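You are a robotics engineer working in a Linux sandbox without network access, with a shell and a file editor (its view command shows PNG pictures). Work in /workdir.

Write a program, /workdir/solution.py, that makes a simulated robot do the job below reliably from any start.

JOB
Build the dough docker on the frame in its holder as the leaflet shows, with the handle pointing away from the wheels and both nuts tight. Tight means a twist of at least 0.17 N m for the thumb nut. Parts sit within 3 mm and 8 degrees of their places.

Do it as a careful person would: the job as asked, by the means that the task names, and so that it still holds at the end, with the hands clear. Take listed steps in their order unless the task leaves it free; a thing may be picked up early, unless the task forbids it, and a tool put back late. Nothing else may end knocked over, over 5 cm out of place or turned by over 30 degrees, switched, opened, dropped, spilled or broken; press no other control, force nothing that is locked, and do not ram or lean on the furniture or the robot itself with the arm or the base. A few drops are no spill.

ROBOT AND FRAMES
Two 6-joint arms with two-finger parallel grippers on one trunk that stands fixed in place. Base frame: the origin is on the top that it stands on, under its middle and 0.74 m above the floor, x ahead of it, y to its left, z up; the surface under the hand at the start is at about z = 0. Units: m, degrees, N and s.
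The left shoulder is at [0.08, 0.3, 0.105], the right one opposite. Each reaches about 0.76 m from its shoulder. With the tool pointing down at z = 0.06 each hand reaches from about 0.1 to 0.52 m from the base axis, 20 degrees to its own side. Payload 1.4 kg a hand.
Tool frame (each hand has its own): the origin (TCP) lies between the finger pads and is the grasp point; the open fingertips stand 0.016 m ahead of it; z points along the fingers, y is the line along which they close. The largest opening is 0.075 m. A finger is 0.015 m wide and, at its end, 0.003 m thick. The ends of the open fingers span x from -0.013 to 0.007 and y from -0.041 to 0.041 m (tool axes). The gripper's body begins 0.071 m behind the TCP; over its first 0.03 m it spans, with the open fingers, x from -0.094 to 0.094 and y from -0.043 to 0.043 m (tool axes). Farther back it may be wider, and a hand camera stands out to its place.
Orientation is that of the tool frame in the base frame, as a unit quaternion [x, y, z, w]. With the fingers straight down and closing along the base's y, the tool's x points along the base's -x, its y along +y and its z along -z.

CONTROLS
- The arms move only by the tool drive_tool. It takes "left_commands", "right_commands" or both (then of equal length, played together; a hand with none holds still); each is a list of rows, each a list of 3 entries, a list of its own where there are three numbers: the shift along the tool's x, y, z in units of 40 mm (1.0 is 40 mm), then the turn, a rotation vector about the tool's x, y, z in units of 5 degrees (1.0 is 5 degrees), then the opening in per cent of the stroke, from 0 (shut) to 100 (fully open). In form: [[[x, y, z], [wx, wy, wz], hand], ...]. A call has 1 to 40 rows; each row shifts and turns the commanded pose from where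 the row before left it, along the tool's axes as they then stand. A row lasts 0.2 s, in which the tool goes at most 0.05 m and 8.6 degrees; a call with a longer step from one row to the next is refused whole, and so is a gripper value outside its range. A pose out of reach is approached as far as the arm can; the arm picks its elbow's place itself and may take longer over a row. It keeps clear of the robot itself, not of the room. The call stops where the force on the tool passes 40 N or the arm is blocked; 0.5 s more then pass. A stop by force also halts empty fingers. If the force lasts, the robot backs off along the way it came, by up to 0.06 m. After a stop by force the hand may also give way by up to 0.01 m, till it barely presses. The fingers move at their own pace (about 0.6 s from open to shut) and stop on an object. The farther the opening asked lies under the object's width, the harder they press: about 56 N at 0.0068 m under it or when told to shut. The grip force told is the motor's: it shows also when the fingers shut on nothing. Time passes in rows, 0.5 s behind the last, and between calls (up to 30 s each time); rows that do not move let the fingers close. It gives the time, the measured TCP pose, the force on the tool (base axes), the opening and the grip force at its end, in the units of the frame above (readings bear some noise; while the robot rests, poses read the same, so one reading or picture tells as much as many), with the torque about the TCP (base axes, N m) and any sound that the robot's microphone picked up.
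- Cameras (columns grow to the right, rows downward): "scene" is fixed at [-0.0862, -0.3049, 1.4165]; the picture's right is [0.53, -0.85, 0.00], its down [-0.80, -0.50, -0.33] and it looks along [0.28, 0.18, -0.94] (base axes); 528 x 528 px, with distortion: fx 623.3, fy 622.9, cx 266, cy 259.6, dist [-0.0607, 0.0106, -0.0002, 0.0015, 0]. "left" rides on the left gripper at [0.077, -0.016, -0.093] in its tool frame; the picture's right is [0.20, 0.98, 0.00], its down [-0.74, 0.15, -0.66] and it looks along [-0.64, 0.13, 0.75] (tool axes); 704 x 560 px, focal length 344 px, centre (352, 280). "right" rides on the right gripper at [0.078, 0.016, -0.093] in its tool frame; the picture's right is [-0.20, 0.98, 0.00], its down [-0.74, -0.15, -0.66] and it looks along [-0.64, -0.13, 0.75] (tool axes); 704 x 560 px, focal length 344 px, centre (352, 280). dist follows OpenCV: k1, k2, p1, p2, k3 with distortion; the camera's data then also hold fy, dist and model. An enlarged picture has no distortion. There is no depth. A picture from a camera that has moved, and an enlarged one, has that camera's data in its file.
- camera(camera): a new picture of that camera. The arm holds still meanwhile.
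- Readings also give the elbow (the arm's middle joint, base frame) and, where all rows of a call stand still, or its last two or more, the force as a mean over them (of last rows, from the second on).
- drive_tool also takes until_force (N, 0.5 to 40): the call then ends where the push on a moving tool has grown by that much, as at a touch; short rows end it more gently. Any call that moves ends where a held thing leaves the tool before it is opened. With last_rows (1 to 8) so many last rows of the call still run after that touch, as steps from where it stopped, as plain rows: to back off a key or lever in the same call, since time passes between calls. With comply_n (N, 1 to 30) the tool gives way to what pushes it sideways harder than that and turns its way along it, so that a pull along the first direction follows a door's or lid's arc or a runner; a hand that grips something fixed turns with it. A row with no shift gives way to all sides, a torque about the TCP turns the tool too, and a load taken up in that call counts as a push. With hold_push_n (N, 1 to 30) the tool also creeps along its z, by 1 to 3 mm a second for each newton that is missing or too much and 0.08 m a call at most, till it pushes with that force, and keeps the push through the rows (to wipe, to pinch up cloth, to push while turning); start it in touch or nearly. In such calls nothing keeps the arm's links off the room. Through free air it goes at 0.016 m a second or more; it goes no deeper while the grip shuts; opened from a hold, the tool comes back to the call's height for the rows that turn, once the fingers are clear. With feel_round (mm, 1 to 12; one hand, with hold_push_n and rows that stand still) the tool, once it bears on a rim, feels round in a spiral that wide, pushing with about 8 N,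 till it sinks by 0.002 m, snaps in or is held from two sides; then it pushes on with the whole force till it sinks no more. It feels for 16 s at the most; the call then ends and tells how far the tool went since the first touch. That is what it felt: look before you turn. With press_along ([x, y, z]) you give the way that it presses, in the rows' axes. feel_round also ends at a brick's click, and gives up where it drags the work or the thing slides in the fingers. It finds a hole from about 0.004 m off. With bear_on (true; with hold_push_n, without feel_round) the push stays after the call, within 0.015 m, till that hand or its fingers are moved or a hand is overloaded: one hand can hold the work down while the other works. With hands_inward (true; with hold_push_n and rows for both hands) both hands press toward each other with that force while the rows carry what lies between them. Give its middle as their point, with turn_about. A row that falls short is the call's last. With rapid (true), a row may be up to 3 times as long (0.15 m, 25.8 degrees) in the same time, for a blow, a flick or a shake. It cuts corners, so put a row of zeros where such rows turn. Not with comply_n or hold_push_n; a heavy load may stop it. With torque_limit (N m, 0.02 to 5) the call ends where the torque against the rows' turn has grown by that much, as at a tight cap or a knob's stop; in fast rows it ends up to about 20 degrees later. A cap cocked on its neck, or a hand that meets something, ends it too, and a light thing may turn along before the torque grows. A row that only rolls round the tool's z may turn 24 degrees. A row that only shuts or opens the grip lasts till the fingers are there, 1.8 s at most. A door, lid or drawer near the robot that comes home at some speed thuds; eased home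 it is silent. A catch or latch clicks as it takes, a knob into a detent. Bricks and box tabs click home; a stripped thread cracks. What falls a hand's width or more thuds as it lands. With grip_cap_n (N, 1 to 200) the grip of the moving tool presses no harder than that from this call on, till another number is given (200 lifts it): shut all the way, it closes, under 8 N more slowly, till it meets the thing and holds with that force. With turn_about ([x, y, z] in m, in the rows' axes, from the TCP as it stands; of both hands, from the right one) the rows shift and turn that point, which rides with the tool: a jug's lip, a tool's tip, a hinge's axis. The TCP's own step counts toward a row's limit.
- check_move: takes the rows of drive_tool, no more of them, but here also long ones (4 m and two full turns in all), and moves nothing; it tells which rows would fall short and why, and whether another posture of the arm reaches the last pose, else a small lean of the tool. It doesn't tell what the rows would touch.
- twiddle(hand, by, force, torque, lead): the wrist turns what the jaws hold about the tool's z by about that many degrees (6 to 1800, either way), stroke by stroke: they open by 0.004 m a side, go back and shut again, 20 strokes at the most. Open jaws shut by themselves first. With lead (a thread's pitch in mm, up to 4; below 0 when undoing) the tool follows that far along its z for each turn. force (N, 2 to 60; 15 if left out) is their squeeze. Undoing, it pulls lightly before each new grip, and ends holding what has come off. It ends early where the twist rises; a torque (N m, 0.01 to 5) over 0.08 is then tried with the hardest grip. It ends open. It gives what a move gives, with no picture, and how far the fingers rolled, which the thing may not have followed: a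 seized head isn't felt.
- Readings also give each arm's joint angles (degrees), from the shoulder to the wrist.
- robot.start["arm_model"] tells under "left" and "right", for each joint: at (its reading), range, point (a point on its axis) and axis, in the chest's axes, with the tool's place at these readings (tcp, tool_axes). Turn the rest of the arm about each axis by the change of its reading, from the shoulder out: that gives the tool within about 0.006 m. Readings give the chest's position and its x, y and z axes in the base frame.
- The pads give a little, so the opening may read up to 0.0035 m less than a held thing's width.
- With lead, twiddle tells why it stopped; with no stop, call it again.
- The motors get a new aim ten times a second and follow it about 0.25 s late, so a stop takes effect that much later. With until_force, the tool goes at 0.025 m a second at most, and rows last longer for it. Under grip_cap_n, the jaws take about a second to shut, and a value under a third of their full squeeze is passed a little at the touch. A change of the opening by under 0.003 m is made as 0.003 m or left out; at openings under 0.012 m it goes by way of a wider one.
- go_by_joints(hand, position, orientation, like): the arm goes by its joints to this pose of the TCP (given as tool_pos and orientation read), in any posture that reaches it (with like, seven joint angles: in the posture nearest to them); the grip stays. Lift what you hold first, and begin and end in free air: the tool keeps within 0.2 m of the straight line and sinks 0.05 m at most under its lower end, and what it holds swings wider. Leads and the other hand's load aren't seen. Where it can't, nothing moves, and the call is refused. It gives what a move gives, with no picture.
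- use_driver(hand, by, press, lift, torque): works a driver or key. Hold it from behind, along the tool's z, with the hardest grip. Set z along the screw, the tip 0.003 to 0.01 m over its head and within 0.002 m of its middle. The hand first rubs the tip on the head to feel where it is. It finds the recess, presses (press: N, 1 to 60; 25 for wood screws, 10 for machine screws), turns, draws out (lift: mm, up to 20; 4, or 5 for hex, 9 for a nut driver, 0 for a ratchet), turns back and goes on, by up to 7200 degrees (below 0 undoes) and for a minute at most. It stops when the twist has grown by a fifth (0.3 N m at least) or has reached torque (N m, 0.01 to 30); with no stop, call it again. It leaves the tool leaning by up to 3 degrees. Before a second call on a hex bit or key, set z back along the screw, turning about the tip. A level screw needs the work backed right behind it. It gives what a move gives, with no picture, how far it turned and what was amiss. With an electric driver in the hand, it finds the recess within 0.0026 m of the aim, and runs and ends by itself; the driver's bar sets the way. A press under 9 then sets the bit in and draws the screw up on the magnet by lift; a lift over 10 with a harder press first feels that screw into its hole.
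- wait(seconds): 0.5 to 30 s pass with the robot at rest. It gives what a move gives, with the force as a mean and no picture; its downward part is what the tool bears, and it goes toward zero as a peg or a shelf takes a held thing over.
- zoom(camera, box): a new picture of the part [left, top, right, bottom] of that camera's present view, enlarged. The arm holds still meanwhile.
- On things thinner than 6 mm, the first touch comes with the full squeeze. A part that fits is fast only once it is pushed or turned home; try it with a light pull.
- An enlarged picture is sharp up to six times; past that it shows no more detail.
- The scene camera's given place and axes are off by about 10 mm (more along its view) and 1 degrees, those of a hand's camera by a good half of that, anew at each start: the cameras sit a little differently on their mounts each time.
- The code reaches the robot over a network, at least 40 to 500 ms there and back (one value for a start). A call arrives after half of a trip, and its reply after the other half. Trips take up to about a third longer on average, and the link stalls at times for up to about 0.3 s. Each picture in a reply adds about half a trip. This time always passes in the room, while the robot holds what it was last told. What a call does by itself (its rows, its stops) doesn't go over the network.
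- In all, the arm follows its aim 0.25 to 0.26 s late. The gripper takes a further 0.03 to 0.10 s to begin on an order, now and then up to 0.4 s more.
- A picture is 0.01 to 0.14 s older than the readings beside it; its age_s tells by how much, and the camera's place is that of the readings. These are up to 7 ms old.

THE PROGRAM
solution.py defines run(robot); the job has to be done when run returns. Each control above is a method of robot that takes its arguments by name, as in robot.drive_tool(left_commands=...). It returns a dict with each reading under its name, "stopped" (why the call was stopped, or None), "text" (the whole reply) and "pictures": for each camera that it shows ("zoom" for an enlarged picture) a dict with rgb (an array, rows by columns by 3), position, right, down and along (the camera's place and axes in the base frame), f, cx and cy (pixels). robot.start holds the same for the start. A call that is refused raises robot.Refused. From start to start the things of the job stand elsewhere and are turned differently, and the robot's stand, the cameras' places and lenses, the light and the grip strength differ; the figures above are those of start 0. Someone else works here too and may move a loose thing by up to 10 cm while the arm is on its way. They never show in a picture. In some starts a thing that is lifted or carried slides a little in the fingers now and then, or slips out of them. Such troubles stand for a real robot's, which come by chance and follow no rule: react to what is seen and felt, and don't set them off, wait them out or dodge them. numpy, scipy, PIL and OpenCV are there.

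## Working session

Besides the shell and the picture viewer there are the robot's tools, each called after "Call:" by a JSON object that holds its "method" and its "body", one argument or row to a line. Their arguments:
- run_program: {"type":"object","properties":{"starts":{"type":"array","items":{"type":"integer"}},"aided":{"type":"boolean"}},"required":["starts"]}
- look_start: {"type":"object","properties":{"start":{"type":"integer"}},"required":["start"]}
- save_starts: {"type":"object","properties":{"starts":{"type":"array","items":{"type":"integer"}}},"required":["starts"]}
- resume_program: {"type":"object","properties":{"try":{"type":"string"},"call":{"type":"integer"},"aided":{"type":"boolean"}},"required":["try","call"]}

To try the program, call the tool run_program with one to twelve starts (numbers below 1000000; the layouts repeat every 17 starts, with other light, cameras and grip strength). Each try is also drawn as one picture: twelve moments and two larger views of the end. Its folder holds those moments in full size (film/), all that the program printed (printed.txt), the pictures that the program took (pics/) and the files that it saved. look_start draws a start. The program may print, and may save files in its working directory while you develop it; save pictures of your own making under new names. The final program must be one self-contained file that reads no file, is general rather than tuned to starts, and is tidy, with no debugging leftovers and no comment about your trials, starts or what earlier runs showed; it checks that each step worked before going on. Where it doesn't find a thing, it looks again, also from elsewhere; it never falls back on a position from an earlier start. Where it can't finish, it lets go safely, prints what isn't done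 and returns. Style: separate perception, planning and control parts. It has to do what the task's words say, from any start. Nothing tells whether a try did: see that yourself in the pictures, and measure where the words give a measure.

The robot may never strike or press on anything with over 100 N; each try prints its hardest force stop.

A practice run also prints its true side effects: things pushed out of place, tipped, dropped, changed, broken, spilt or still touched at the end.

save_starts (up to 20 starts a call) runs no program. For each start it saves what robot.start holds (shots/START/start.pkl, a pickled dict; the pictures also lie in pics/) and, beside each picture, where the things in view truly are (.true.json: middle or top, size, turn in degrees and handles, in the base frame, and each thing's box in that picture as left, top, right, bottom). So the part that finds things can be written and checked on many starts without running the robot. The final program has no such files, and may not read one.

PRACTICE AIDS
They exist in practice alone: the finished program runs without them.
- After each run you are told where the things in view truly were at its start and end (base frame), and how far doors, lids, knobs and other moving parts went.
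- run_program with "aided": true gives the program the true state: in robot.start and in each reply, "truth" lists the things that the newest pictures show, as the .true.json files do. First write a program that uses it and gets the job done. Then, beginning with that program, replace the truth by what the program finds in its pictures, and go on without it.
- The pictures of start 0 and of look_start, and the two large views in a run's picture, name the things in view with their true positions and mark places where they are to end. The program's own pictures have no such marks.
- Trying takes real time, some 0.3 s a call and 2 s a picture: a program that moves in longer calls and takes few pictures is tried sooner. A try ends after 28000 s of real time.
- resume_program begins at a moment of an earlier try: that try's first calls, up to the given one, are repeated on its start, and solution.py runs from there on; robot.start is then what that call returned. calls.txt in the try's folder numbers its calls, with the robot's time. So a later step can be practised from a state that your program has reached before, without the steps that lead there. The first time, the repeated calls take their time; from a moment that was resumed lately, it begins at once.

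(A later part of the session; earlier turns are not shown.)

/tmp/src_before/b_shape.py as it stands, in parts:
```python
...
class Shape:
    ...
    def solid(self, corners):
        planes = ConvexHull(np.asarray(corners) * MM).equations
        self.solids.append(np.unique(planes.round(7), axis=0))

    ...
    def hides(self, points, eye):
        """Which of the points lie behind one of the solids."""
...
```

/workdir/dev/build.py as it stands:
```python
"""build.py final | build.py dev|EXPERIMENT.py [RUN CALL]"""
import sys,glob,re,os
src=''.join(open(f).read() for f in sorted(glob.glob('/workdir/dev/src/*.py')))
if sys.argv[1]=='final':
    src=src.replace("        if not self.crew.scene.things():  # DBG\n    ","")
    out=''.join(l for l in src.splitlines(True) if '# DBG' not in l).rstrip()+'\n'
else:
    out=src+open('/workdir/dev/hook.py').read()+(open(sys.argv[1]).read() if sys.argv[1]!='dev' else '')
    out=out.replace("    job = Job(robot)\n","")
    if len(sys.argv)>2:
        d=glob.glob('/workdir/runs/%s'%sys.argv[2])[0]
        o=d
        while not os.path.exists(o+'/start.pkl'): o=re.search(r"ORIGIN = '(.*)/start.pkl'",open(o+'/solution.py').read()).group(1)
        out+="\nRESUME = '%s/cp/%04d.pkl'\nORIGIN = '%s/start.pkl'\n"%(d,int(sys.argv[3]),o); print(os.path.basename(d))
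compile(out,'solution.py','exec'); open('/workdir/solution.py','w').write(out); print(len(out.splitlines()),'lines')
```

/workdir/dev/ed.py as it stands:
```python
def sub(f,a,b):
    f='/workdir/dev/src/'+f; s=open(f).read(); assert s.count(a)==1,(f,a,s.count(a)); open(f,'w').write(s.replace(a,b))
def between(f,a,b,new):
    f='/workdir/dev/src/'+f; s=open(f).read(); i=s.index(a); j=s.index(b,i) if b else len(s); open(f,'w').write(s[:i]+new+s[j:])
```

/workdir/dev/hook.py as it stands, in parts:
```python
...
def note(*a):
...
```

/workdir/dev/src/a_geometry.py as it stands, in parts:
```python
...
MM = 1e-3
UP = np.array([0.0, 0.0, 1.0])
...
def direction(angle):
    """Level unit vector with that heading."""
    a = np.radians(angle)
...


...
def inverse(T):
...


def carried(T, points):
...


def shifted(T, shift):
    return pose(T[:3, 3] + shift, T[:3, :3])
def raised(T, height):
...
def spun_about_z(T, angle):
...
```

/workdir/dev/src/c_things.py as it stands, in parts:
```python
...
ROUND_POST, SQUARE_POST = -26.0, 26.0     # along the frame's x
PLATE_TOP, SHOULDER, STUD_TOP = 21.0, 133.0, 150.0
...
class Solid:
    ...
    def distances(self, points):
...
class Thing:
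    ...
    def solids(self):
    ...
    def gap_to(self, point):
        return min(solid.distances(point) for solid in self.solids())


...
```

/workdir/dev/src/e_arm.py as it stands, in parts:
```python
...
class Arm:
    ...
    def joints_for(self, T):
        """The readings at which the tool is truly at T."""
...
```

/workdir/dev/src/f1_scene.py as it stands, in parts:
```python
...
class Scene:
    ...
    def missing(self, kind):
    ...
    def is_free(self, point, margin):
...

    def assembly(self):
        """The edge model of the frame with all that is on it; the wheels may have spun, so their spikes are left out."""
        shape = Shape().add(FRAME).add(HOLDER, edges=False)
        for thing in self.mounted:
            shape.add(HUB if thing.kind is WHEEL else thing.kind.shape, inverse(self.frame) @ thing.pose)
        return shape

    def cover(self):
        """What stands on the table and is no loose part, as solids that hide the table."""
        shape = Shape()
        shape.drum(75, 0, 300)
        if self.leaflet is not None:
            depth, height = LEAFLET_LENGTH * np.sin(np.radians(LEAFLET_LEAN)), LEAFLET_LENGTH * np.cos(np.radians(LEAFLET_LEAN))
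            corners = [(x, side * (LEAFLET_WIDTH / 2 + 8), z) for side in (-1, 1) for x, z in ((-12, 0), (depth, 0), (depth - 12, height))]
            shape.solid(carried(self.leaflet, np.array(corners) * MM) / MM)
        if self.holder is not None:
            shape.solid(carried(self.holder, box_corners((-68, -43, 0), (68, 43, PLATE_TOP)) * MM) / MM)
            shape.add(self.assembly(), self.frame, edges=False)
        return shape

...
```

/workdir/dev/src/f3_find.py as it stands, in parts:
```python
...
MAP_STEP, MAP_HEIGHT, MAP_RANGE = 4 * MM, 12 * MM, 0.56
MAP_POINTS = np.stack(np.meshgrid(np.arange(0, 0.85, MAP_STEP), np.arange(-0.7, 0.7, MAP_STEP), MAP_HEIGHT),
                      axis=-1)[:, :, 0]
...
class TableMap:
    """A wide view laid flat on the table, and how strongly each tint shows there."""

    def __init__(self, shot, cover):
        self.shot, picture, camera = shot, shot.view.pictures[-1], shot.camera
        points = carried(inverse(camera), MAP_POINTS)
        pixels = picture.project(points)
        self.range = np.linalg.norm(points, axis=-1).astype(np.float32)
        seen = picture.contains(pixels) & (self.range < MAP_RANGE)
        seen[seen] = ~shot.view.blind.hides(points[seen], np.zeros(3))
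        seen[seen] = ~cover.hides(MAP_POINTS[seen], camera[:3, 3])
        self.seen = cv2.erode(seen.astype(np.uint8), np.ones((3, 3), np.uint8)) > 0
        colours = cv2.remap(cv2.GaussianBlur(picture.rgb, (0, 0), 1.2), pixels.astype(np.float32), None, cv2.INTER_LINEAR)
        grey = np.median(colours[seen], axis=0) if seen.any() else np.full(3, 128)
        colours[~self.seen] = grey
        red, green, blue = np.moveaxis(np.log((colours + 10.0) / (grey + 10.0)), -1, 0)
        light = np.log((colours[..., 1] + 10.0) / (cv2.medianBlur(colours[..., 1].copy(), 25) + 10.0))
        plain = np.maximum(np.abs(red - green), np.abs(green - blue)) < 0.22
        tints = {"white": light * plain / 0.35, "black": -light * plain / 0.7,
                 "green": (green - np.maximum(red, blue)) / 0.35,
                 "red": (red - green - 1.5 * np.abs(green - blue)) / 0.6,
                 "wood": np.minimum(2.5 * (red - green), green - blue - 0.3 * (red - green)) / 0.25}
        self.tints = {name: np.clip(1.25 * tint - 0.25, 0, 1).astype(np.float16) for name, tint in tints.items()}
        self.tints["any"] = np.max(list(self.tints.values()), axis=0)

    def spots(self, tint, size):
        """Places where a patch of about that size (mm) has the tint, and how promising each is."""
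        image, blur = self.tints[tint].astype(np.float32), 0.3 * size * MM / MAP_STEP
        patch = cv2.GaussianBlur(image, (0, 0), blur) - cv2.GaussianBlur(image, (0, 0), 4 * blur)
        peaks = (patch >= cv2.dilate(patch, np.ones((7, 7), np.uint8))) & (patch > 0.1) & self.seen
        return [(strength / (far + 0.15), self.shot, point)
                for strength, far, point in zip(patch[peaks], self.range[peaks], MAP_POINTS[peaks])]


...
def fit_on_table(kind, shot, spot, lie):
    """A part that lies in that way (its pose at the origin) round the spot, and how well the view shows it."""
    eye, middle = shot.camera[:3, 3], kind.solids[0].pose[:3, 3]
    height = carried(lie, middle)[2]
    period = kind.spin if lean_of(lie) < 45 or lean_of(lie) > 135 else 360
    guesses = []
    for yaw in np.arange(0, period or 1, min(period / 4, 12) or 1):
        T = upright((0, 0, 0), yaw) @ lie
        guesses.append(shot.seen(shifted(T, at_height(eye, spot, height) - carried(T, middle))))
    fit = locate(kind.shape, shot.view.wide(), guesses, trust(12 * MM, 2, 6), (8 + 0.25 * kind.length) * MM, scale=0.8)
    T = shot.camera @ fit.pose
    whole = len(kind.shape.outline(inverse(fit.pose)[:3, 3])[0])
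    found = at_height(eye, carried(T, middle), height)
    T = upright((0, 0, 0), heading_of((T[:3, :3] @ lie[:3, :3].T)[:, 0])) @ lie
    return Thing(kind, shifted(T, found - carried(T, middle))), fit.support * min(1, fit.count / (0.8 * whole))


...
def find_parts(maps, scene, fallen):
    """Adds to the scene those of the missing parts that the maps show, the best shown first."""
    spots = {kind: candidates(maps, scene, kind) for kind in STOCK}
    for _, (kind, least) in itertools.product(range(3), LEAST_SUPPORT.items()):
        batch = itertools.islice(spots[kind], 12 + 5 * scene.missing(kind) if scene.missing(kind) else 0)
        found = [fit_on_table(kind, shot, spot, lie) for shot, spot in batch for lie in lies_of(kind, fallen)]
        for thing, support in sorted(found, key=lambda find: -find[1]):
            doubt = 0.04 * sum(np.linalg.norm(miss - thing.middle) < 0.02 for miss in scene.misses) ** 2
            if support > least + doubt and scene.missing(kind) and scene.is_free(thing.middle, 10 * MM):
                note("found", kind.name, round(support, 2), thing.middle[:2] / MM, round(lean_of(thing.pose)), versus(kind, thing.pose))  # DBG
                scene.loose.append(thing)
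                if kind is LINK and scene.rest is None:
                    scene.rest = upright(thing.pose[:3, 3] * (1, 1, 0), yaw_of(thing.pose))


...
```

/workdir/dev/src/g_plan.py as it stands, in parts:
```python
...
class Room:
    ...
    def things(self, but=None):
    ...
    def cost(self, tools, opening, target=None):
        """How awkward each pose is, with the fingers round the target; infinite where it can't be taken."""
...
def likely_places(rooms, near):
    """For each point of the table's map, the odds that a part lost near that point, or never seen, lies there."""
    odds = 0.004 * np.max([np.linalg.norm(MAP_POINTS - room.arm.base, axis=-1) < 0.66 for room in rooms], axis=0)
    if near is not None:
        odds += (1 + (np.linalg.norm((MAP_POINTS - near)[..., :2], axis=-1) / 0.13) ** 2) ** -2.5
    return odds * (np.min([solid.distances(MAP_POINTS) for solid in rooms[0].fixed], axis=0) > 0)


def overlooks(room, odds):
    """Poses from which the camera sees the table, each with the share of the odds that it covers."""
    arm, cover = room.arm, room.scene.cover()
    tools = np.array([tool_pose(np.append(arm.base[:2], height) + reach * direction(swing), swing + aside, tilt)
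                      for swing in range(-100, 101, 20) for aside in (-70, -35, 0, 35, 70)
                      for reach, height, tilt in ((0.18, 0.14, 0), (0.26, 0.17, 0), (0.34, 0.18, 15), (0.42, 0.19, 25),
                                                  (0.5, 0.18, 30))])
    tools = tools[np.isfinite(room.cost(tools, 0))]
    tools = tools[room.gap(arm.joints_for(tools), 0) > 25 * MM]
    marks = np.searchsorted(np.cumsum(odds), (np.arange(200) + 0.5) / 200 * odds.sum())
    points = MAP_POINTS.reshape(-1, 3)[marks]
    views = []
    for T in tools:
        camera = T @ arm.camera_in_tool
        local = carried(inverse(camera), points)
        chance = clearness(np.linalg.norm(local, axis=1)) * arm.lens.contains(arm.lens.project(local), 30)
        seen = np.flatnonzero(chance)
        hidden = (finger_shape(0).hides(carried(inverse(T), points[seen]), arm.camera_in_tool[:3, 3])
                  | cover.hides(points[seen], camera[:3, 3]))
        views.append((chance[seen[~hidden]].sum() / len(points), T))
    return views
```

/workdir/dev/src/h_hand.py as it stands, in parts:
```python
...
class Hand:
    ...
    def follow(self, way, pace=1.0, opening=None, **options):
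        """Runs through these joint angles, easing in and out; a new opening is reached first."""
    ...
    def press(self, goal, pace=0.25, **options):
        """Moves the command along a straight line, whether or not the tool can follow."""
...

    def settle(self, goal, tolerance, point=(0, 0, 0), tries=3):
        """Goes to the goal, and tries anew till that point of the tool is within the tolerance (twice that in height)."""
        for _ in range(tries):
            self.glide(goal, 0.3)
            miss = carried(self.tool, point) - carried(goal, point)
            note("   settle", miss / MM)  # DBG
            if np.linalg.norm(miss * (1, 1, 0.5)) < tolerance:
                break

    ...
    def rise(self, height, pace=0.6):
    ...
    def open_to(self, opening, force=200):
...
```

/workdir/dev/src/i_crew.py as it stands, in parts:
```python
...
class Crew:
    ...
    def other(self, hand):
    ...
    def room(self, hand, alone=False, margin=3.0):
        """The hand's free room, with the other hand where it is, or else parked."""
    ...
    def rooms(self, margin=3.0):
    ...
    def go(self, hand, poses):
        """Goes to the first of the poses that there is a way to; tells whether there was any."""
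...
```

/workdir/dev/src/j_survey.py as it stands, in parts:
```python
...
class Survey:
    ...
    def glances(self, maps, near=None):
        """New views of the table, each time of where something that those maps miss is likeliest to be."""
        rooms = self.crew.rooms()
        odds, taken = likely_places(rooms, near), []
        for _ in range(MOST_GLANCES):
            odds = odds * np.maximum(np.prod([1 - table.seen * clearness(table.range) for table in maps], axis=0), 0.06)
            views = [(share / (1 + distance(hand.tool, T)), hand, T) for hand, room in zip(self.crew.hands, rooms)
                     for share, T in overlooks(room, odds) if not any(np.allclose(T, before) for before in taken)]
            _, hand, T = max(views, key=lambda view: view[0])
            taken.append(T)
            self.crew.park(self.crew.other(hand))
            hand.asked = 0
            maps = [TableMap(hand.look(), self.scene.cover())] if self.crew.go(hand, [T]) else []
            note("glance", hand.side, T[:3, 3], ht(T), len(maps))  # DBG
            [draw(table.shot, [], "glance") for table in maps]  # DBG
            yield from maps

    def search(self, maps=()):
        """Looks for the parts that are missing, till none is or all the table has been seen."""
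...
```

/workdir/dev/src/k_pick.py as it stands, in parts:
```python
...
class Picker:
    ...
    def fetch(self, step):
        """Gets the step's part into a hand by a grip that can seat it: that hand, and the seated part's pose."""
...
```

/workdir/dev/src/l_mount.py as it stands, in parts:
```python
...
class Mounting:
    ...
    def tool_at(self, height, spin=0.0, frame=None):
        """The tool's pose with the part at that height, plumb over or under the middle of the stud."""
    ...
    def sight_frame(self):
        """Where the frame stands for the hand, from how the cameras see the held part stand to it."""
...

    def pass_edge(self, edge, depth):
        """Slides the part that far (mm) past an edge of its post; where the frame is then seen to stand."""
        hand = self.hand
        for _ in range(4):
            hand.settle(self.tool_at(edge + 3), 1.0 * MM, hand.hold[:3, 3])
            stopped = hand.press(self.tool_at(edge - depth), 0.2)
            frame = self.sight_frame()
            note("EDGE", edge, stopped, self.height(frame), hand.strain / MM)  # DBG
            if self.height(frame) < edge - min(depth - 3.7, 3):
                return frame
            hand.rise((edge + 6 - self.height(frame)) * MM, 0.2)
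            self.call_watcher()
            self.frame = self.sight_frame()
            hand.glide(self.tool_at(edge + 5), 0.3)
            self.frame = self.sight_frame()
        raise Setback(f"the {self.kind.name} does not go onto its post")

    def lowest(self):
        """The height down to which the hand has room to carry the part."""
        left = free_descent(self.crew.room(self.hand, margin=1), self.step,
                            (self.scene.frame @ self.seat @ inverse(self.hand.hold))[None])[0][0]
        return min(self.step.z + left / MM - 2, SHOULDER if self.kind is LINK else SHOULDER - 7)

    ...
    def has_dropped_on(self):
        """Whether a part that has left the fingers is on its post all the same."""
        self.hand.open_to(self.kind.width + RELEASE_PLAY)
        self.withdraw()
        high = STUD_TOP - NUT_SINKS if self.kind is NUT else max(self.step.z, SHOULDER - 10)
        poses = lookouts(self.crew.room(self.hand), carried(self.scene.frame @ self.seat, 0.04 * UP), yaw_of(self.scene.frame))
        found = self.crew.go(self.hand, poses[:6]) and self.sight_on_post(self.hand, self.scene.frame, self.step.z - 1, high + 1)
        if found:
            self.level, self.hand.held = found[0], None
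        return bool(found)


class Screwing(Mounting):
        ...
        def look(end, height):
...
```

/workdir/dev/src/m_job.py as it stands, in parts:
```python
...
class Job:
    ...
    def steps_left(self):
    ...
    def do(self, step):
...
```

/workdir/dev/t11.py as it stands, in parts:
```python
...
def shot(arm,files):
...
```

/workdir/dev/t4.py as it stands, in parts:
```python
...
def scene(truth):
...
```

```bash
cd /workdir/runs && sed -n 312,412p 026_start120/log.txt | grep -v settle | cut -c1-175
```

```text
 358   516 gripped 34.2 26.1
 360   518 held 0.74 335 [0.2 0.4 0.7] [ 0.3  0.1 -0.4] est-true [ 0.3 -0.7  0.2] yaw -0.4 true tilt 0 est 0.5
 360   518 seat -30/35 0.01
 363   522 held 0.64 335 [ 0.1  0.  -0. ] [ 0. -0.  0.] est-true [ 3.   1.4 -0.4] yaw -0.1 true tilt 0 est 0.4
 363   522 frame 0.64 654 [-26.2  -0.5 165.3] lean [0.3 0.4] est-true [ 3.5  1.2 -0.2] yaw -0.2 true tilt 0 est 0.1
 363   522 fused [-26.2  -0.5 165.3] lean [0.3 0.4] true mid [-26.    0.  172.5] tilt 0 frame tilt 0
 365   525 held 0.66 335 [-0.1 -0.   0. ] [-0.1 -0.  -0. ] est-true [2.4 1.3 0.2] yaw -0.3 true tilt 0 est 0.4
 365   525 frame 0.62 741 [-26.1   0.1 150.2] lean [0.3 0.2] est-true [3.2 1.2 0.5] yaw -0.2 true tilt 0 est 0.0
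 365   525 fused [-26.1   0.1 150.2] lean [0.3 0.2] true mid [-26.    1.  157.5] tilt 0 frame tilt 0
 370   531 held 0.63 334 [ 0.  0. -0.] [0.  0.1 0. ] est-true [2.9 0.5 0.7] yaw -0.3 true tilt 0 est 0.3
 370   531 frame 0.61 838 [-25.9  -0.5 139.9] lean [0.3 0.3] est-true [3.3 0.6 0.3] yaw -0.2 true tilt 0 est 0.1
 370   531 fused [-25.9  -0.5 139.9] lean [0.3 0.3] true mid [-26.    0.  146.5] tilt 0 frame tilt 0
 370   531 EDGE 150.0 None 139.94 [ 0.   0.3 -1.5]
 373   535 held 0.62 335 [-0. -0.  0.] [-0.  -0.1 -0. ] est-true [ 2.2  0.4 -0.3] yaw -0.2 true tilt 0 est 0.4
 373   535 frame 0.58 907 [-26.2  -0.  130.3] lean [ 0.  -0.9] est-true [ 2.8  0.1 -0.2] yaw -0.2 true tilt 1 est 0.5
 373   535 fused [-26.2  -0.  130.3] lean [ 0.  -0.9] true mid [-26.    1.  137.5] tilt 0 frame tilt 1
 373   535 EDGE 133.0 None 130.35 [-0.9  0.6 -4. ]
 377   542 held 0.65 335 [-0.1  0.   0. ] [-0.  -0.1  0.2] est-true [ 2.   0.6 -0.7] yaw -0.2 true tilt 0 est 0.3
 377   542 frame 0.6 806 [-25.    1.9 139.1] lean [-0.1 -0.3] est-true [ 2.9  0.6 -0.4] yaw -0.3 true tilt 0 est 0.1
 378   542 watch 0.6 0.55 272 [-24.2   1.6 139.3] lean [-0.4 -0.1]
 378   542 fused [-25.    2.1 139.1] lean [-0.2 -0.3] true mid [-25.    3.  146.5] tilt 0 frame tilt 0
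 380   547 held 0.65 336 [-0.1 -0.   0. ] [ 0.1 -0.1 -0.4] est-true [1.3 0.  0.1] yaw 0.3 true tilt 0 est 0.3
 380   547 frame 0.58 865 [-26.2  -0.5 135.4] lean [0.4 0.2] est-true [ 2.7 -0.3  0.2] yaw -0.3 true tilt 0 est 0.1
 381   547 watch 0.61 0.56 267 [-25.1  -0.9 135.5] lean [-0.1  0.4]
 381   547 fused [-26.1  -0.2 135.3] lean [0.1 0.3] true mid [-26.    1.  142.5] tilt 0 frame tilt 0
 386   554 held 0.62 335 [ 0.1  0.  -0. ] [ 0.1 -0.1 -0.3] est-true [2.2 0.3 0.1] yaw -0.6 true tilt 0 est 0.5
 386   554 frame 0.58 890 [-25.3  -0.  131.8] lean [ 0.  -0.7] est-true [ 2.  -0.1 -0.1] yaw -0.3 true tilt 0 est 0.3
 387   554 watch 0.6 0.6 266 [-25.1  -0.1 131.8] lean [-0.1 -0.6]
 387   554 fused [-25.3   0.1 131.7] lean [-0.  -0.7] true mid [-25.    0.  138.5] tilt 0 frame tilt 0
 387   554 EDGE 133.0 None 131.75 [-0.9  0.3 -5.1]
 389   558 held 0.65 335 [ 0.1  0.  -0. ] [ 0.1  0.1 -0.6] est-true [ 2.1 -0.3 -0.2] yaw -0.6 true tilt 0 est 0.3
 389   558 frame 0.6 829 [-26.2  -0.6 137.2] lean [ 0.2 -0.3] est-true [ 2.5 -0.6  0.1] yaw -0.4 true tilt 0 est 0.1
 390   558 watch 0.61 0.53 267 [-25.4  -1.  137.3] lean [-0.2 -0.1]
 390   558 fused [-26.2  -0.5 137.2] lean [ 0.  -0.3] true mid [-26.    0.  144.5] tilt 0 frame tilt 0
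 392   562 held 0.64 335 [-0. -0.  0.] [ 0.1 -0.1 -0.5] est-true [ 2.8  0.7 -0.6] yaw 0.1 true tilt 0 est 0.3
 392   562 frame 0.6 830 [-25.5  -0.4 138.1] lean [ 0.1 -0.3] est-true [ 3.2  0.1 -0.2] yaw -0.3 true tilt 0 est 0.1
 393   562 watch 0.6 0.52 270 [-24.4  -1.  138.3] lean [-0.3 -0.1]
 393   562 fused [-25.5  -0.3 138.1] lean [-0.1 -0.3] true mid [-25.    0.  145.5] tilt 0 frame tilt 0
 396   568 held 0.62 335 [-0.1 -0.   0. ] [ 0.2 -0.  -0.3] est-true [2.3 0.3 0. ] yaw 0.4 true tilt 1 est 0.6
 396   568 frame 0.58 909 [-26.1  -0.1 130.5] lean [ 0.1 -0.5] est-true [3.4 0.1 0.1] yaw -0.2 true tilt 0 est 0.1
 397   568 watch 0.61 0.61 264 [-25.2  -0.5 130.6] lean [-0.3 -0.5]
 397   568 fused [-26.    0.  130.4] lean [-0.1 -0.6] true mid [-26.    1.  137.5] tilt 1 frame tilt 0
 397   568 EDGE 133.0 None 130.43 [ 0.1  0.1 -4.6]
 399   572 held 0.67 335 [-0.  0.  0.] [ 0.1 -0.1 -0.3] est-true [2.1 0.1 0.1] yaw 0.4 true tilt 1 est 0.6
 399   572 frame 0.58 833 [-26.    0.  138.8] lean [ 0.  -0.6] est-true [ 2.9  0.  -0.1] yaw -0.3 true tilt 0 est 0.1
 400   572 watch 0.6 0.54 268 [-25.3  -0.2 138.9] lean [-0.3 -0.4]
 400   572 fused [-25.9   0.2 138.8] lean [-0.1 -0.6] true mid [-26.    1.  145.5] tilt 1 frame tilt 0
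 402   577 held 0.65 335 [ 0.1 -0.  -0. ] [ 0.2 -0.1 -0.2] est-true [3.2 0.8 0.2] yaw 0.3 true tilt 0 est 0.2
 402   577 frame 0.6 829 [-25.8  -0.4 138. ] lean [ 0.3 -0.1] est-true [ 3.5  1.  -0.3] yaw -0.2 true tilt 0 est 0.1
 403   577 watch 0.6 0.56 268 [-25.   -0.8 138.2] lean [0. 0.]
 403   577 fused [-25.7  -0.3 138. ] lean [ 0.2 -0.1] true mid [-26.    0.  144.5] tilt 0 frame tilt 0
 406   582 held 0.62 336 [-0.1 -0.   0. ] [ 0.1  0.  -0.5] est-true [ 2.6  0.7 -0.3] yaw 0.4 true tilt 0 est 0.3
 406   582 frame 0.58 898 [-25.9  -0.1 131.2] lean [ 0.  -0.3] est-true [2.6 0.6 0.1] yaw -0.2 true tilt 0 est 0.1
 407   582 watch 0.61 0.62 266 [-25.4  -0.3 131.2] lean [-0.3 -0.3]
 407   582 fused [-25.9   0.1 131.1] lean [-0.1 -0.4] true mid [-26.    0.  138.5] tilt 0 frame tilt 0
 407   582 EDGE 133.0 None 131.14 [-0.3  0.2 -5.5]
 409   586 held 0.65 334 [ 0.1  0.  -0. ] [ 0.2 -0.  -0.3] est-true [2.7 0.5 0.2] yaw 0.4 true tilt 0 est 0.3
 409   586 frame 0.6 833 [-25.7   0.3 138.7] lean [-0.  -0.2] est-true [ 3.4  0.8 -0. ] yaw -0.2 true tilt 0 est 0.1
 410   586 watch 0.61 0.55 267 [-24.9  -0.2 139. ] lean [-0.3 -0.1]
 410   586 fused [-25.7   0.4 138.8] lean [-0.1 -0.2] true mid [-26.    1.  145.5] tilt 0 frame tilt 0
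 412   590 held 0.65 336 [-0. -0.  0.] [ 0.1  0.  -0.6] est-true [2.7 1.1 0.4] yaw 0.0 true tilt 0 est 0.3
 412   590 frame 0.61 827 [-26.2   0.1 138. ] lean [ 0.3 -0.1] est-true [ 3.5  0.9 -0.1] yaw -0.2 true tilt 0 est 0.1
 413   590 watch 0.6 0.56 266 [-25.2  -0.2 138.2] lean [-0.   0.1]
 413   590 fused [-26.1   0.4 138. ] lean [ 0.2 -0.1] true mid [-26.    1.  144.5] tilt 0 frame tilt 0
 416   599 SETBACK the wheel does not go onto its post
 416   599 seat -30/35 0.0
 419   601 held 0.64 334 [ 0.2  0.  -0. ] [ 0.1 -0.  -0.6] est-true [ 1.7  0.1 -0. ] yaw 0.4 true tilt 0 est 0.1
 419   601 frame 0.64 584 [-25.9   1.3 169.5] lean [0. 0.] est-true [ 2.4  0.2 -0. ] yaw -0.3 true tilt 0 est 0.1
 419   601 fused [-25.9   1.3 169.5] lean [0. 0.] true mid [-26.    2.  176.5] tilt 0 frame tilt 0
 421   603 held 0.65 335 [-0.2 -0.   0.1] [ 0.1 -0.1  0.1] est-true [ 1.2 -0.6  0.5] yaw -0.2 true tilt 0 est 0.3
 421   603 frame 0.61 698 [-26.   -0.2 153.8] lean [ 0.3 -0.1] est-true [ 2.3 -0.6  0.2] yaw -0.4 true tilt 0 est 0.1
 421   603 fused [-26.   -0.2 153.8] lean [ 0.3 -0.1] true mid [-26.    1.  160.5] tilt 0 frame tilt 0
 424   608 held 0.65 334 [ 0.2 -0.  -0.1] [-0.  -0.3 -0. ] est-true [2.7 0.5 0.3] yaw -0.4 true tilt 0 est 0.2
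 424   608 frame 0.61 834 [-25.   -0.8 138.5] lean [-0.  -0.1] est-true [3.4 0.4 0.4] yaw -0.2 true tilt 0 est 0.1
 424   608 fused [-25.   -0.8 138.5] lean [-0.  -0.1] true mid [-25.    0.  145.5] tilt 0 frame tilt 0
 424   608 EDGE 150.0 None 138.46 [-0.6  0.3 -0.5]
 427   612 held 0.6 334 [-0.1  0.   0. ] [-0.  -0.1  0.2] est-true [3.  1.1 0.1] yaw -0.3 true tilt 0 est 0.1
 427   612 frame 0.58 964 [-26.5  -0.5 127.6] lean [-0.   0.1] est-true [3.5 0.5 0. ] yaw -0.2 true tilt 0 est 0.1
 427   612 fused [-26.5  -0.5 127.6] lean [-0.   0.1] true mid [-26.    0.  134.5] tilt 0 frame tilt 0
 427   612 EDGE 133.0 None 127.61 [ 0.7 -0.8 -1.1]
 428   615 down 116 [ 0.9 -1.  -0.4] [4.7, -2.8, 2.0]  wheel [451  16  99] y-102 t0 | wheel [450  16 124] y-138 t0 | frame [450 -10  81] y-90 t0
 430   616 POST 0.59 259 0.56 [-26.5  -0.3 116.9] lean [ 0.2 -0.1] seat 117.0
 431   619 checkpoint step 431 real 1611 cpu 115
 431   619 PLAN sleeve on the square post, 0 mm up right [ 545.3 -261.7] 0/40 0.4 True 3 [ 0.  0. 40.]
 436   630 sight sleeve 0.8 [ 0.3  1.  -0.3] est-true [0.6 0.3 0.2] yaw -0.0 true tilt 0 est 0.0
 439   634 sight sleeve 0.68 [ 0.1 -0.5 -0.4] est-true [ 0.7 -0.2 -0.2] yaw -0.0 true tilt 0 est 0.0
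```

```bash
cd /workdir/runs && python3 - <<'E'
import glob,re,collections
st=collections.defaultdict(list)
for f in sorted(glob.glob('02[36]_start*/log.txt')):
    kind=None; last=None
    for l in open(f):
        m=re.search(r'PLAN (.*?) on ',l)
        if m: kind=m.group(1)
        m=re.search(r'EDGE (\S+) (\S+) (\S+) \[(.*)\]',l)
        if m:
            e,h=float(m.group(1)),float(m.group(3)); s=[float(x) for x in m.group(4).split()]
            st[(kind,e)].append((h,s[2],f[4:12]))
for k,v in sorted(st.items()):
    lim=k[1]-(1.3 if 'nut' in k[0] else 3)
    print(k,len(v),'failed:',[(h,s,f[5:]) for h,s,f in v if h>=lim], 'near:',[(h,s) for h,s,f in v if lim-1.2<=h<lim])
E
sed -n 466,482p 026_start120/log.txt | cut -c1-200; sed -n 416,432p 026_start125/log.txt | cut -c1-200;  sed -n 396,412p 026_start129/log.txt | cut -c1-200
```

```text
('handle', 133.0) 12 failed: [(130.35, -4.1, '16/')] near: [(129.6, -4.2), (129.73, -3.2), (129.74, -3.4), (129.32, -5.2)]
('handle', 150.0) 12 failed: [(150.76, -12.5, '125')] near: []
('sleeve', 133.0) 27 failed: [(130.76, -4.1, '13/'), (132.83, -7.6, '15/'), (130.49, -4.1, '2/l'), (130.65, -4.3, '2/l')] near: [(129.72, -4.0), (129.08, -2.9)]
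('sleeve', 150.0) 23 failed: [] near: []
('spacer ring', 133.0) 61 failed: [(131.88, -5.6, '5/l'), (132.46, -5.2, '5/l'), (132.69, -5.2, '120'), (131.4, -6.0, '120'), (130.2, -3.8, '122'), (131.98, -5.1, '122'), (131.89, -5.6, '122'), (130.85, -4.6, '122'), (130.91, -4.3, '128')] near: [(129.47, -3.3), (129.55, -3.8), (129.46, -3.2), (129.68, -3.1), (129.92, -3.4)]
('spacer ring', 150.0) 52 failed: [] near: []
('thumb nut', 150.0) 22 failed: [(150.17, -5.3, '2/l'), (149.2, -4.0, '122')] near: [(148.2, -2.0)]
('top link', 150.0) 12 failed: [(149.09, -4.6, '128')] near: []
('wheel', 133.0) 88 failed: [(134.86, -5.4, '11/'), (131.14, -5.2, '11/'), (131.4, -5.2, '16/'), (131.36, -5.4, '5/l'), (130.35, -4.0, '120'), (131.75, -5.1, '120'), (130.43, -4.6, '120'), (131.14, -5.5, '120'), (133.62, -7.7, '122'), (132.22, -6.1, '122'), (132.11, -6.3, '122'), (131.22, -4.5, '122'), (132.57, -5.8, '124'), (131.96, -4.8, '124'), (131.68, -5.4, '124'), (131.83, -4.8, '125'), (131.64, -5.4, '125'), (130.85, -4.3, '125'), (135.56, -7.1, '128'), (132.39, -5.8, '128'), (132.95, -5.9, '128'), (133.48, -7.5, '128'), (131.34, -4.9, '129'), (132.66, -6.5, '129')] near: [(129.3, -3.2), (128.8, -2.2), (129.34, -2.6), (129.22, -2.7), (129.34, -2.8), (128.94, -2.3)]
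('wheel', 150.0) 65 failed: [] near: []
 491   714 watch 0.57 0.66 200 [ 27.2   2.5 129.4] lean [0.5 0.3]
 491   714 fused [ 27.1   1.8 129.7] lean [ 0.4 -0.4] true mid [ 83.    0.  142.5] tilt 2 frame tilt 0
 491   714 EDGE 133.0 None 129.73 [-0.5 -0.7 -3.2]
 492   718 down 126 [-0.7 -0.8 -2.9] [2.9, 0.9, 2.0] handle [450 -93 142] y-91 t2 | frame [450 -10  81] y-90 t0
 494   719 POST 0.6 298 0.23 [ 26.   -0.1 121.7] lean [5.  3.1] seat 64.0
 495   719 POST 0.55 382 0.59 [ 26.2   0.5 120.9] lean [5.2 2.6] seat 64.0
 496   719 POST 0.57 298 0.23 [ 25.4   1.2 121.2] lean [4.7 0.1] seat 64.0
 497   719 POST 0.56 383 0.6 [ 26.2   0.5 120.9] lean [5.1 2.8] seat 64.0
 500   731 TOUCH right 30/35
 503   735 POST 0.64 314 0.48 [ 25.9  -0.4 121. ] lean [5.4 4.6] seat 64.0
 505   738 POST 0.64 306 0.49 [ 25.9  -0.2 120.9] lean [5.2 4.7] seat 64.0
 507   742 down 105 [-0.9 -0.  -2.4] [-6.0, -3.5, -4.2] handle [450 -92 117] y-90 t2 | frame [450 -10  81] y-90 t0
 508   744 down 82 [-0.5 -0.4 -1.9] [0.3, 1.2, 1.6] handle [450 -92  75] y-90 t2 | frame [450 -10  81] y-90 t0
 509   746 down 60 [-1.  -0.6 -4.8] [0.6, 2.0, 1.6] handle [450 -92  75] y-90 t2 | frame [450 -10  81] y-90 t0
 511   748 POST 0.54 257 0.51 [26.2 -0.7 65.1] lean [2.2 1.4] seat 64.0
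 512   751 checkpoint step 512 real 1917 cpu 132
 512   751 PLAN sleeve on the square post, 69 mm up right [349.1  -5.2] 40/35 0.0 True 3 [ 0.  0. 40.]
 455   751 watch 0.54 0.61 201 [ 25.9   1.5 129.3] lean [-0.1 -2.2]
 455   751 fused [ 25.8   0.4 129.3] lean [-0.6 -1.5] true mid [ 81.    4.  142.5] tilt 0 frame tilt 2
 455   751 EDGE 133.0 None 129.32 [ 1.2  0.9 -5.2]
 456   756 down 118 [ 2.2 -1.1 -0.9] [7.8, 2.7, 2.7] handle [454 -93 129] y-90 t1 | frame [452 -10  82] y-90 t2
 458   758 POST 0.42 231 0.16 [ 27.2  -0.2 107. ] lean [-0.9 -0.1] seat 64.0
 459   758 POST 0.48 389 0.57 [ 26.3   1.  108.1] lean [2.4 1. ] seat 64.0
 460   758 POST 0.42 234 0.15 [ 23.7  -1.  110.5] lean [ 1.8 -0.6] seat 64.0
 461   758 POST 0.47 389 0.57 [ 26.5   0.8 108.1] lean [2.4 0.9] seat 64.0
 464   771 TOUCH right 30/30
 467   776 POST 0.63 305 0.42 [ 25.6   0.9 106.9] lean [1.4 2.3] seat 64.0
 469   780 POST 0.61 299 0.45 [ 25.4   1.  106.9] lean [1.3 2.5] seat 64.0
 471   785 down 86 [ 0.  -0.7 -1.2] [2.7, 2.0, 1.5] handle [450 -92  75] y-90 t2 | frame [450 -10  81] y-90 t0
 472   787 down 60 [-2.1 -2.  -4.2] [-1.9, -0.5, 0.9] handle [450 -92  77] y-90 t0 | frame [450 -10  81] y-90 t0
 474   788 POST 0.57 260 0.46 [26.   0.3 64.8] lean [2.2 0.9] seat 64.0
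 475   792 checkpoint step 475 real 1959 cpu 124
 475   792 PLAN sleeve on the square post, 69 mm up right [ 421.7 -149.4] 10/40 0.3 True 3 [ 0.  0. 40.]
 478   797 sight sleeve 0.83 [ 1.5 -0.5 -0.8] est-true [ 1.2 -0.9 -0.3] yaw -0.0 true tilt 0 est 0.0
 449   545 held 0.61 91 [-0.1  0.1 -0. ] [0.  1.1 0.1] est-true [ 8.   3.5 -1.9] yaw 2.2 true tilt 1 est 1.1
 449   545 frame 0.43 413 [ 24.1   0.3 126.5] lean [1.1 0.1] est-true [5.3 1.8 0.1] yaw 1.2 true tilt 0 est 0.4
 450   545 watch 0.5 0.5 215 [ 26.5  -3.8 127.4] lean [-0.3  0.6]
 450   545 fused [ 26.1   0.4 126.2] lean [0.3 0.3] true mid [ 81.   -1.  140.5] tilt 1 frame tilt 0
 450   545 EDGE 133.0 None 126.21 [-0.2  0.6 -0.4]
 451   549 down 118 [0.1 0.9 0.5] [7.6, -2.2, 1.8] handle [449 -92 130] y-91 t1 | frame [450 -10  81] y-90 t0
 453   550 POST 0.29 57 0.43 [ 25.8   0.4 124.1] lean [-0.1  0.8] seat 64.0
 454   550 POST 0.31 83 0.43 [ 26.2   0.4 125.7] lean [0.  1.1] seat 64.0
 457   558 TOUCH right 30/30
 462   569 POST 0.64 253 0.48 [26.   1.2 63.3] lean [ 0.5 -0.4] seat 64.0
 464   574 POST 0.63 264 0.49 [26.3  0.4 65. ] lean [ 2.  -1.6] seat 64.0
 466   577 down 60 [-2.3 -1.5 -4.5] [2.4, 0.7, 2.4] handle [451 -92  77] y-90 t0 | frame [450 -10  81] y-90 t0
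 468   578 POST 0.55 261 0.49 [26.5 -0.2 65.3] lean [2.  0.5] seat 64.0
 469   581 checkpoint step 469 real 1620 cpu 122
 469   581 PLAN sleeve on the square post, 69 mm up right [ 287.3 -132.6] 40/30 0.0 True 3 [ 0.  0. 40.]
 472   585 sight sleeve 0.91 [-2.1  1.1  0.8] est-true [0.2 0.5 1.3] yaw -0.0 true tilt 0 est 0.0
 473   587    settle [ 2.  -0.6  0.8]
```

```bash
cd /workdir/runs && for s in 120 122 124 125 128 129 131; do echo == $s; python3 - <<E
import re
L=[l for l in open('026_start$s/log.txt') if 'STROKE' in l]
idx=[i for i,l in enumerate(L) if i+1==len(L) or ' STROKE 0 ' in L[i+1]]
for i in idx:
    o=[]
    for l in L[i-4:i+1]:
        m=re.search(r'STROKE (\d+) (\d+) of (\d+)\S* (\S+) (\S+) \[.*?\] \[(.*?)\] (\w+)',l)
        ys=re.findall(r'nut \[ *\d+ +(-?\d+) +(\d+)\] y(-?\d+)',l)
        o.append('%s:%s/%s F%.0f tz%s %s %s'%(m.group(1),m.group(2),m.group(3),float(m.group(5)),m.group(6).split()[-1],m.group(7)[0],','.join(y[2] for y in ys)))
    print('  ',' | '.join(o))
E
done
```

```text
== 120
   16:115/115 F52 tz0.12 N 167 | 17:115/115 F45 tz0.14 N 52 | 18:115/115 F51 tz0.13 N -62 | 19:10/115 F47 tz0.01 s -71 | 20:9/35 F52 tz-0.1 s -76
   14:125/125 F52 tz0.06 N -77,-91 | 15:125/125 F52 tz0.05 N -77,146 | 16:125/125 F52 tz0.04 N 23,-77 | 17:94/125 F53 tz-0.03 s -69,-77 | 18:5/35 F43 tz-0.01 s -71,-77
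== 122
   14:125/125 F43 tz0.05 N 148 | 15:125/125 F43 tz0.04 N 24 | 16:125/125 F45 tz0.08 N -100 | 17:74/125 F48 tz-0.09 s -173 | 18:2/35 F51 tz-0.09 s -174
   13:135/135 F43 tz0.02 N -175,-133 | 14:135/135 F44 tz0.11 N -175,93 | 15:134/135 F54 tz0.11 N -40,-175 | 16:28/135 F55 tz-0.09 s -67,-174 | 17:13/35 F47 tz-0.07 s -77,-174
== 124
   16:115/115 F58 tz0.06 N -3 | 17:114/115 F60 tz0.09 N -117 | 18:114/115 F54 tz0.11 N 131 | 19:29/115 F60 tz0.02 s 103 | 20:23/35 F50 tz-0.1 s 93
   14:125/125 F58 tz0.1 N 92,37 | 15:125/125 F59 tz0.04 N 92,-89 | 16:125/125 F56 tz0.04 N 146,92 | 17:74/125 F58 tz-0.05 s 75,93 | 18:1/35 F48 tz-0.07 s 72,93
== 125
   15:115/115 F45 tz0.07 N -152 | 16:115/115 F53 tz0.06 N 91 | 17:115/115 F58 tz0.05 N -27 | 18:90/115 F55 tz-0.13 s -118 | 19:2/35 F58 tz-0.07 s -120
   15:130/130 F34 tz0.08 N -145,-121 | 16:129/130 F55 tz0.2 N 87,-121 | 17:2/130 F54 tz-0.06 s 86,-119 | 18:32/35 F58 tz0.59 N -121,56 | 19:0/35 F56 tz-0.1 s 57,-119
== 128
   15:115/115 F52 tz0.06 N 158 | 16:115/115 F53 tz0.05 N 41 | 17:115/115 F46 tz0.06 N -76 | 18:92/115 F50 tz-0.05 s -169 | 19:1/35 F52 tz-0.21 s -171
   14:125/125 F52 tz0.07 N -172,103 | 15:125/125 F51 tz0.11 N -172,-21 | 16:125/125 F42 tz0.05 N -144,-172 | 17:95/125 F49 tz-0.06 s -171,123 | 18:3/35 F46 tz-0.07 s -171,121
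== 129
   17:114/115 F50 tz0.07 N -159 | 18:114/115 F44 tz0.14 N 89 | 19:35/115 F47 tz-0.14 s 56 | 20:33/35 F42 tz0.4 N 36 | 21:0/35 F45 tz0.03 s 36
   14:124/125 F40 tz0.05 N 35,-159 | 15:124/125 F30 tz0.08 N 35,78 | 16:124/125 F44 tz0.07 N -46,35 | 17:87/125 F48 tz-0.07 s -133,36 | 18:2/35 F50 tz-0.21 s -135,36
== 131
   14:125/125 F49 tz0.04 N 137 | 15:125/125 F50 tz0.05 N 12 | 16:125/125 F46 tz0.05 N -115 | 17:37/125 F54 tz-0.07 s -154 | 18:3/35 F57 tz-0.01 s -158
   16:114/115 F44 tz0.07 N -158,169 | 17:114/115 F44 tz0.08 N 55,-158 | 18:114/115 F52 tz0.13 N -58,-159 | 19:9/115 F48 tz-0.09 s -68,-158 | 20:4/35 F47 tz-0.07 s -71,-158
```

```bash
cd /workdir/dev && export OMP_NUM_THREADS=1 && cat > /tmp/e8.py <<'E'
import sys; sys.path.insert(0,'/workdir/dev')
from ed import *
sub('h_hand.py','''    def settle(self''','''    def stir(self, goal, radius):
        """Presses toward the goal while it circles twice round it, which frees a part that has caught on an edge."""
        circle = [shifted(goal, radius * direction(angle)) for angle in np.arange(0.0, 720, 30)]
        return self.follow(self.arm.joints_for(np.array([*circle, goal])), 0.03)

    def settle(self''')
between('l_mount.py','    def pass_edge(self','            hand.rise((edge + 6','''    def pass_edge(self, edge, depth):
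        """Slides the part that far (mm) past an edge of its post; where the frame is then seen to stand."""
        hand, passed = self.hand, edge - min(depth - 3.7, 3)
        for _ in range(4):
            hand.settle(self.tool_at(edge + 3), 1.0 * MM, hand.hold[:3, 3])
            stopped = hand.press(self.tool_at(edge - depth), 0.2)
            frame = self.sight_frame()
            note("EDGE", edge, stopped, self.height(frame), hand.strain / MM)  # DBG
            if not stopped and passed < self.height(frame) < edge + 1.5:
                hand.stir(self.tool_at(edge - depth - 1), 1.5 * MM)
                frame = self.sight_frame()
                note("STIR", edge, self.height(frame), hand.strain / MM)  # DBG
            if self.height(frame) < passed:
                return frame
''')
sub('l_mount.py','else max(self.step.z, SHOULDER - 10)','else SHOULDER')
sub('f1_scene.py','''    def cover(self):''','''    def on_top(self, points):
        """Points over the table, of which those over the holder are raised by its height."""
        if self.holder is None:
            return points
        over = np.all(np.abs(carried(inverse(self.holder), points)[..., :2]) < np.array([65, 40]) * MM, axis=-1)
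        return points + over[..., None] * PLATE_TOP * MM * UP

    def cover(self):''')
sub('f3_find.py','''    def __init__(self, shot, cover):
        self.shot, picture, camera = shot, shot.view.pictures[-1], shot.camera
        points = carried(inverse(camera), MAP_POINTS)
''','''    def __init__(self, shot, cover, surface=MAP_POINTS):
        self.shot, self.surface, picture, camera = shot, surface, shot.view.pictures[-1], shot.camera
        points = carried(inverse(camera), surface)
''')
sub('f3_find.py','~cover.hides(MAP_POINTS[seen]','~cover.hides(surface[seen]')
sub('f3_find.py','self.range[peaks], MAP_POINTS[peaks])]','self.range[peaks], self.surface[peaks])]')
sub('f3_find.py','''    height = carried(lie, middle)[2]
''','''    lie = raised(lie, spot[2] - MAP_HEIGHT)
    height = carried(lie, middle)[2]
''')
sub('f3_find.py','''            if support > least + doubt and scene.missing(kind) and scene.is_free(thing.middle, 10 * MM):
''','''            if support > least + doubt and scene.missing(kind) and scene.has_room_for(thing):
''')
sub('f1_scene.py','''    def assembly(self):''','''    def has_room_for(self, thing):
        """Whether a part can lie there without running through another, or through the frame."""
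        posts = [carried(self.frame, (x * MM, 0, (PLATE_TOP + 4) * MM)) for x in (ROUND_POST, SQUARE_POST)]
        return (all(other.gap_to(thing.middle) > (10 if other in self.loose else 3) * MM for other in self.things())
                and thing.gap_to(np.array(posts)).min() > 0)

    def assembly(self):''')
sub('c_things.py','''        return min(solid.distances(point) for solid in self.solids())''','''        return np.min([solid.distances(point) for solid in self.solids()], axis=0)''')
sub('g_plan.py','''    return odds * (np.min([solid.distances(MAP_POINTS) for solid in rooms[0].fixed], axis=0) > 0)''',
'''    surface = rooms[0].scene.on_top(MAP_POINTS)
    return odds * (np.min([solid.distances(surface) for solid in rooms[0].fixed], axis=0) > 0)''')
sub('g_plan.py','''    points = MAP_POINTS.reshape(-1, 3)[marks]''','''    points = room.scene.on_top(MAP_POINTS.reshape(-1, 3)[marks])''')
sub('j_survey.py','''            maps = [TableMap(hand.look(), self.scene.cover())] if self.crew.go(hand, [T]) else []
''','''            maps = [TableMap(hand.look(), cover, surface)] if self.crew.go(hand, [T]) else []
''')
sub('j_survey.py','''        rooms = self.crew.rooms()
        odds,''','''        rooms, cover, surface = self.crew.rooms(), self.scene.cover(), self.scene.on_top(MAP_POINTS)
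        odds,''')
E
python /tmp/e8.py && python build.py final && python lint.py; cat x20.py; grep -n checkpoint /workdir/runs/026_start122/log.txt | cut -c1-70 | head -12; grep -n "EDGE 133" /workdir/runs/026_start122/log.txt | cut -c1-70 | head -20
```

```text
2525 lines
longest line 139
def run(robot):
    hands=[Hand(robot,s) for s in ('left','right')]; hand=hands[0]; arm=hand.arm; out=[]
    for r,az in ((58,-8),(68,52),(80,0),(95,30)):
        spot=np.append(arm.base[:2],0)+direction(float(az))*r*MM
        C=[]
        for h,t,roll in itertools.product(range(-180,180,15),range(-40,41,10),(-20,-10,0,10,20)):
            R=tool_pose((0,0,0),h+az,t)[:3,:3]; R=turn(direction(float(h+az))*roll)@R
            T=pose(spot+UP*8*MM-R@np.array([0,0,12*MM]),R)
            j=arm.read_joints(T)
            if arm.slack(j)>1: C.append((h,t,roll,T,j))
        C=[C[i] for i in np.random.default_rng(0).permutation(len(C))[:300]]
        print(r,len(C))
        for k in range(0,len(C),5):
            aims=[];marks=[]
            for h,t,roll,T,j in C[k:k+5]:
                far=shifted(T,direction(float(az))*.09+UP*.01)
                if not arm.slack(arm.read_joints(far))>0: far=shifted(T,direction(float(az))*.05)
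                aims+=[far,T]; marks.append(len(aims))
            for i in range(len(marks)):
                safe=tool_pose(spot+direction(float(az))*.17+UP*.06,az,10)
                try: text=robot.check_move(**hand.rows([safe]+aims[2*i:2*i+2]))['text']
                except robot.Refused as e: text='REFUSED '+str(e)
                out.append((r,az,*C[k+i],text))
    pickle.dump(out,open('out.pkl','wb'))
31:  94    74 checkpoint step 94 real 683 cpu 68
76: 137   132 checkpoint step 137 real 789 cpu 72
132: 187   190 checkpoint step 187 real 892 cpu 80
175: 227   239 checkpoint step 227 real 976 cpu 84
220: 269   287 checkpoint step 269 real 1058 cpu 89
250: 298   326 checkpoint step 298 real 1121 cpu 91
283: 330   366 checkpoint step 330 real 1184 cpu 94
314: 359   403 checkpoint step 359 real 1257 cpu 97
362: 404   459 checkpoint step 404 real 1384 cpu 103
418: 453   522 checkpoint step 453 real 1519 cpu 114
448: 482   568 checkpoint step 482 real 1602 cpu 118
496: 536   649 checkpoint step 536 real 1755 cpu 130
58: 119   109 EDGE 133.0 None 133.62 [-1.8  0.8 -7.7]
72: 131   122 EDGE 133.0 None 127.0 [ 0.4  0.2 -0.5]
100: 158   156 EDGE 133.0 None 130.2 [ 0.1 -0.  -3.8]
114: 170   170 EDGE 133.0 None 131.98 [-0.5 -0.1 -5.1]
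129: 181   180 EDGE 133.0 None 126.94 [-0.5 -0.2 -1.4]
158: 209   217 EDGE 133.0 None 132.22 [-1.2 -0.  -6.1]
172: 221   230 EDGE 133.0 None 126.32 [-0.6 -0.2 -0.7]
201: 249   264 EDGE 133.0 None 131.89 [-2.   0.3 -5.6]
217: 263   277 EDGE 133.0 None 127.6 [ 0.3  0.6 -1.7]
246: 293   318 EDGE 133.0 None 128.51 [ 0.4 -0.3 -2.2]
279: 325   358 EDGE 133.0 None 126.77 [-0.1 -0.  -0.2]
310: 354   394 EDGE 133.0 None 126.19 [-0.1 -0.8 -0.2]
343: 384   432 EDGE 133.0 None 130.85 [-0.4  0.2 -4.6]
359: 398   448 EDGE 133.0 None 128.72 [-0.   0.5 -3. ]
387: 425   486 EDGE 133.0 None 132.11 [-1.3 -0.1 -6.3]
401: 437   500 EDGE 133.0 None 131.22 [-0.4  0.4 -4.5]
415: 447   511 EDGE 133.0 None 129.34 [ 0.1  0.5 -2.8]
442: 475   554 EDGE 133.0 None 126.72 [-0.2  0.  -0.3]
493: 530   636 EDGE 133.0 None 129.74 [-0.1 -0.6 -3.4]
520: 556   675 EDGE 133.0 None 126.47 [-0.5 -0.7  0. ]
```

```bash
cd /workdir/dev && cat > x22.py <<'E'
def experiment(job, state):
    crew = job.crew
    for x, y, h in ((52, 22, .05), (-5, -30, .03), (50, -15, .09), (10, 29, .06)):
        step = job.steps_left[0]
        hand, goal = job.picker.fetch(step)
        target = shifted(goal, carried(crew.scene.frame, np.array([x, y, 21]) * MM) + UP * h - goal[:3, 3])
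        poses = [spun_about_z(target, a) @ inverse(hand.hold) for a in (0, 20, -20, 40, -40, 60, -60, 90, -90)]
        poses = [T for T in poses if np.isfinite(crew.room(hand).cost(T[None], 45)[0])]
        note('DROP', step, len(poses), crew.go(hand, poses))
        hand.open_to(step.kind.width + 12)
        job.do(step)
    raise RuntimeError('experiment over')
E
python build.py x22.py 026_start122 94
```

```text
026_start122
2659 lines
```

Call:
{"method": "resume_program", "body": {
  "try": "026_start122",
  "call": 94,
  "aided": true
}}

```text
start 122: the program ran to its end; ended at 268 s after 181 calls; force stops 0; side effects: none; picture: runs/027_start122/film.png
truly, at the start (base frame, m): docker wheel middle [0.345, 0.069, 0.007], turned 13.0 degrees; docker wheel middle [0.346, 0.2, 0.007], turned 124.0 degrees; spacer ring middle [0.43, 0.272, 0.005], turned -82.0 degrees; docker wheel middle [0.383, 0.411, 0.007], turned -4.0 degrees; docker wheel middle [0.466, 0.346, 0.007], turned -171.0 degrees; spacer ring middle [0.315, 0.36, 0.005], turned -98.0 degrees; docker wheel middle [0.596, 0.286, 0.007], turned 66.0 degrees; long sleeve middle [0.46, -0.436, 0.021], turned 81.0 degrees; long sleeve middle [0.406, -0.328, 0.021], turned -123.0 degrees; docker handle middle [0.234, -0.285, 0.013], turned 99.0 degrees; top link middle [0.345, -0.27, 0.016], turned -90.0 degrees; thumb nut middle [0.36, -0.159, 0.009], turned -123.0 degrees; docker frame middle [0.45, -0.06, 0.081], turned -90.0 degrees; leaflet middle [0.6, 0.009, 0.133], turned -84.0 degrees
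truly, at the end (base frame, m): docker wheel middle [0.345, 0.069, 0.007], turned 13.0 degrees; spacer ring middle [0.427, -0.053, 0.03], turned 6.0 degrees; docker wheel middle [0.45, -0.035, 0.028], turned 104.0 degrees; spacer ring middle [0.451, -0.035, 0.064], turned -122.0 degrees; docker wheel middle [0.383, 0.411, 0.007], turned -4.0 degrees; spacer ring middle [0.45, -0.035, 0.04], turned -23.0 degrees; docker wheel middle [0.45, -0.035, 0.052], turned 140.0 degrees; spacer ring middle [0.315, 0.36, 0.005], turned -98.0 degrees; docker wheel middle [0.596, 0.286, 0.007], turned 66.0 degrees; long sleeve middle [0.46, -0.436, 0.021], turned 81.0 degrees; docker handle middle [0.234, -0.285, 0.013], turned 99.0 degrees; top link middle [0.345, -0.27, 0.016], turned -90.0 degrees; docker frame middle [0.45, -0.06, 0.081], turned -90.0 degrees; leaflet middle [0.6, 0.009, 0.133], turned -84.0 degrees
a wheel has slipped out of the left hand
a spacer ring has slipped out of the left hand
a wheel has slipped out of the left hand
a spacer ring has slipped out of the left hand
FAILED Traceback (most recent call last):
  File "solution.py", line 2641, in run
    try: _run(robot)
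         ~~~~^^^^^^^
  File "solution.py", line 2554, in run
    job = begin(robot)  # DBG
  File "solution.py", line 2629, in begin
    if 'experiment' in globals(): experiment(job, Dev.state)
                                  ~~~~~~~~~~^^^^^^^^^^^^^^^^
  File "solution.py", line 2656, in experiment
    raise RuntimeError('experiment over')
RuntimeError: experiment over
```

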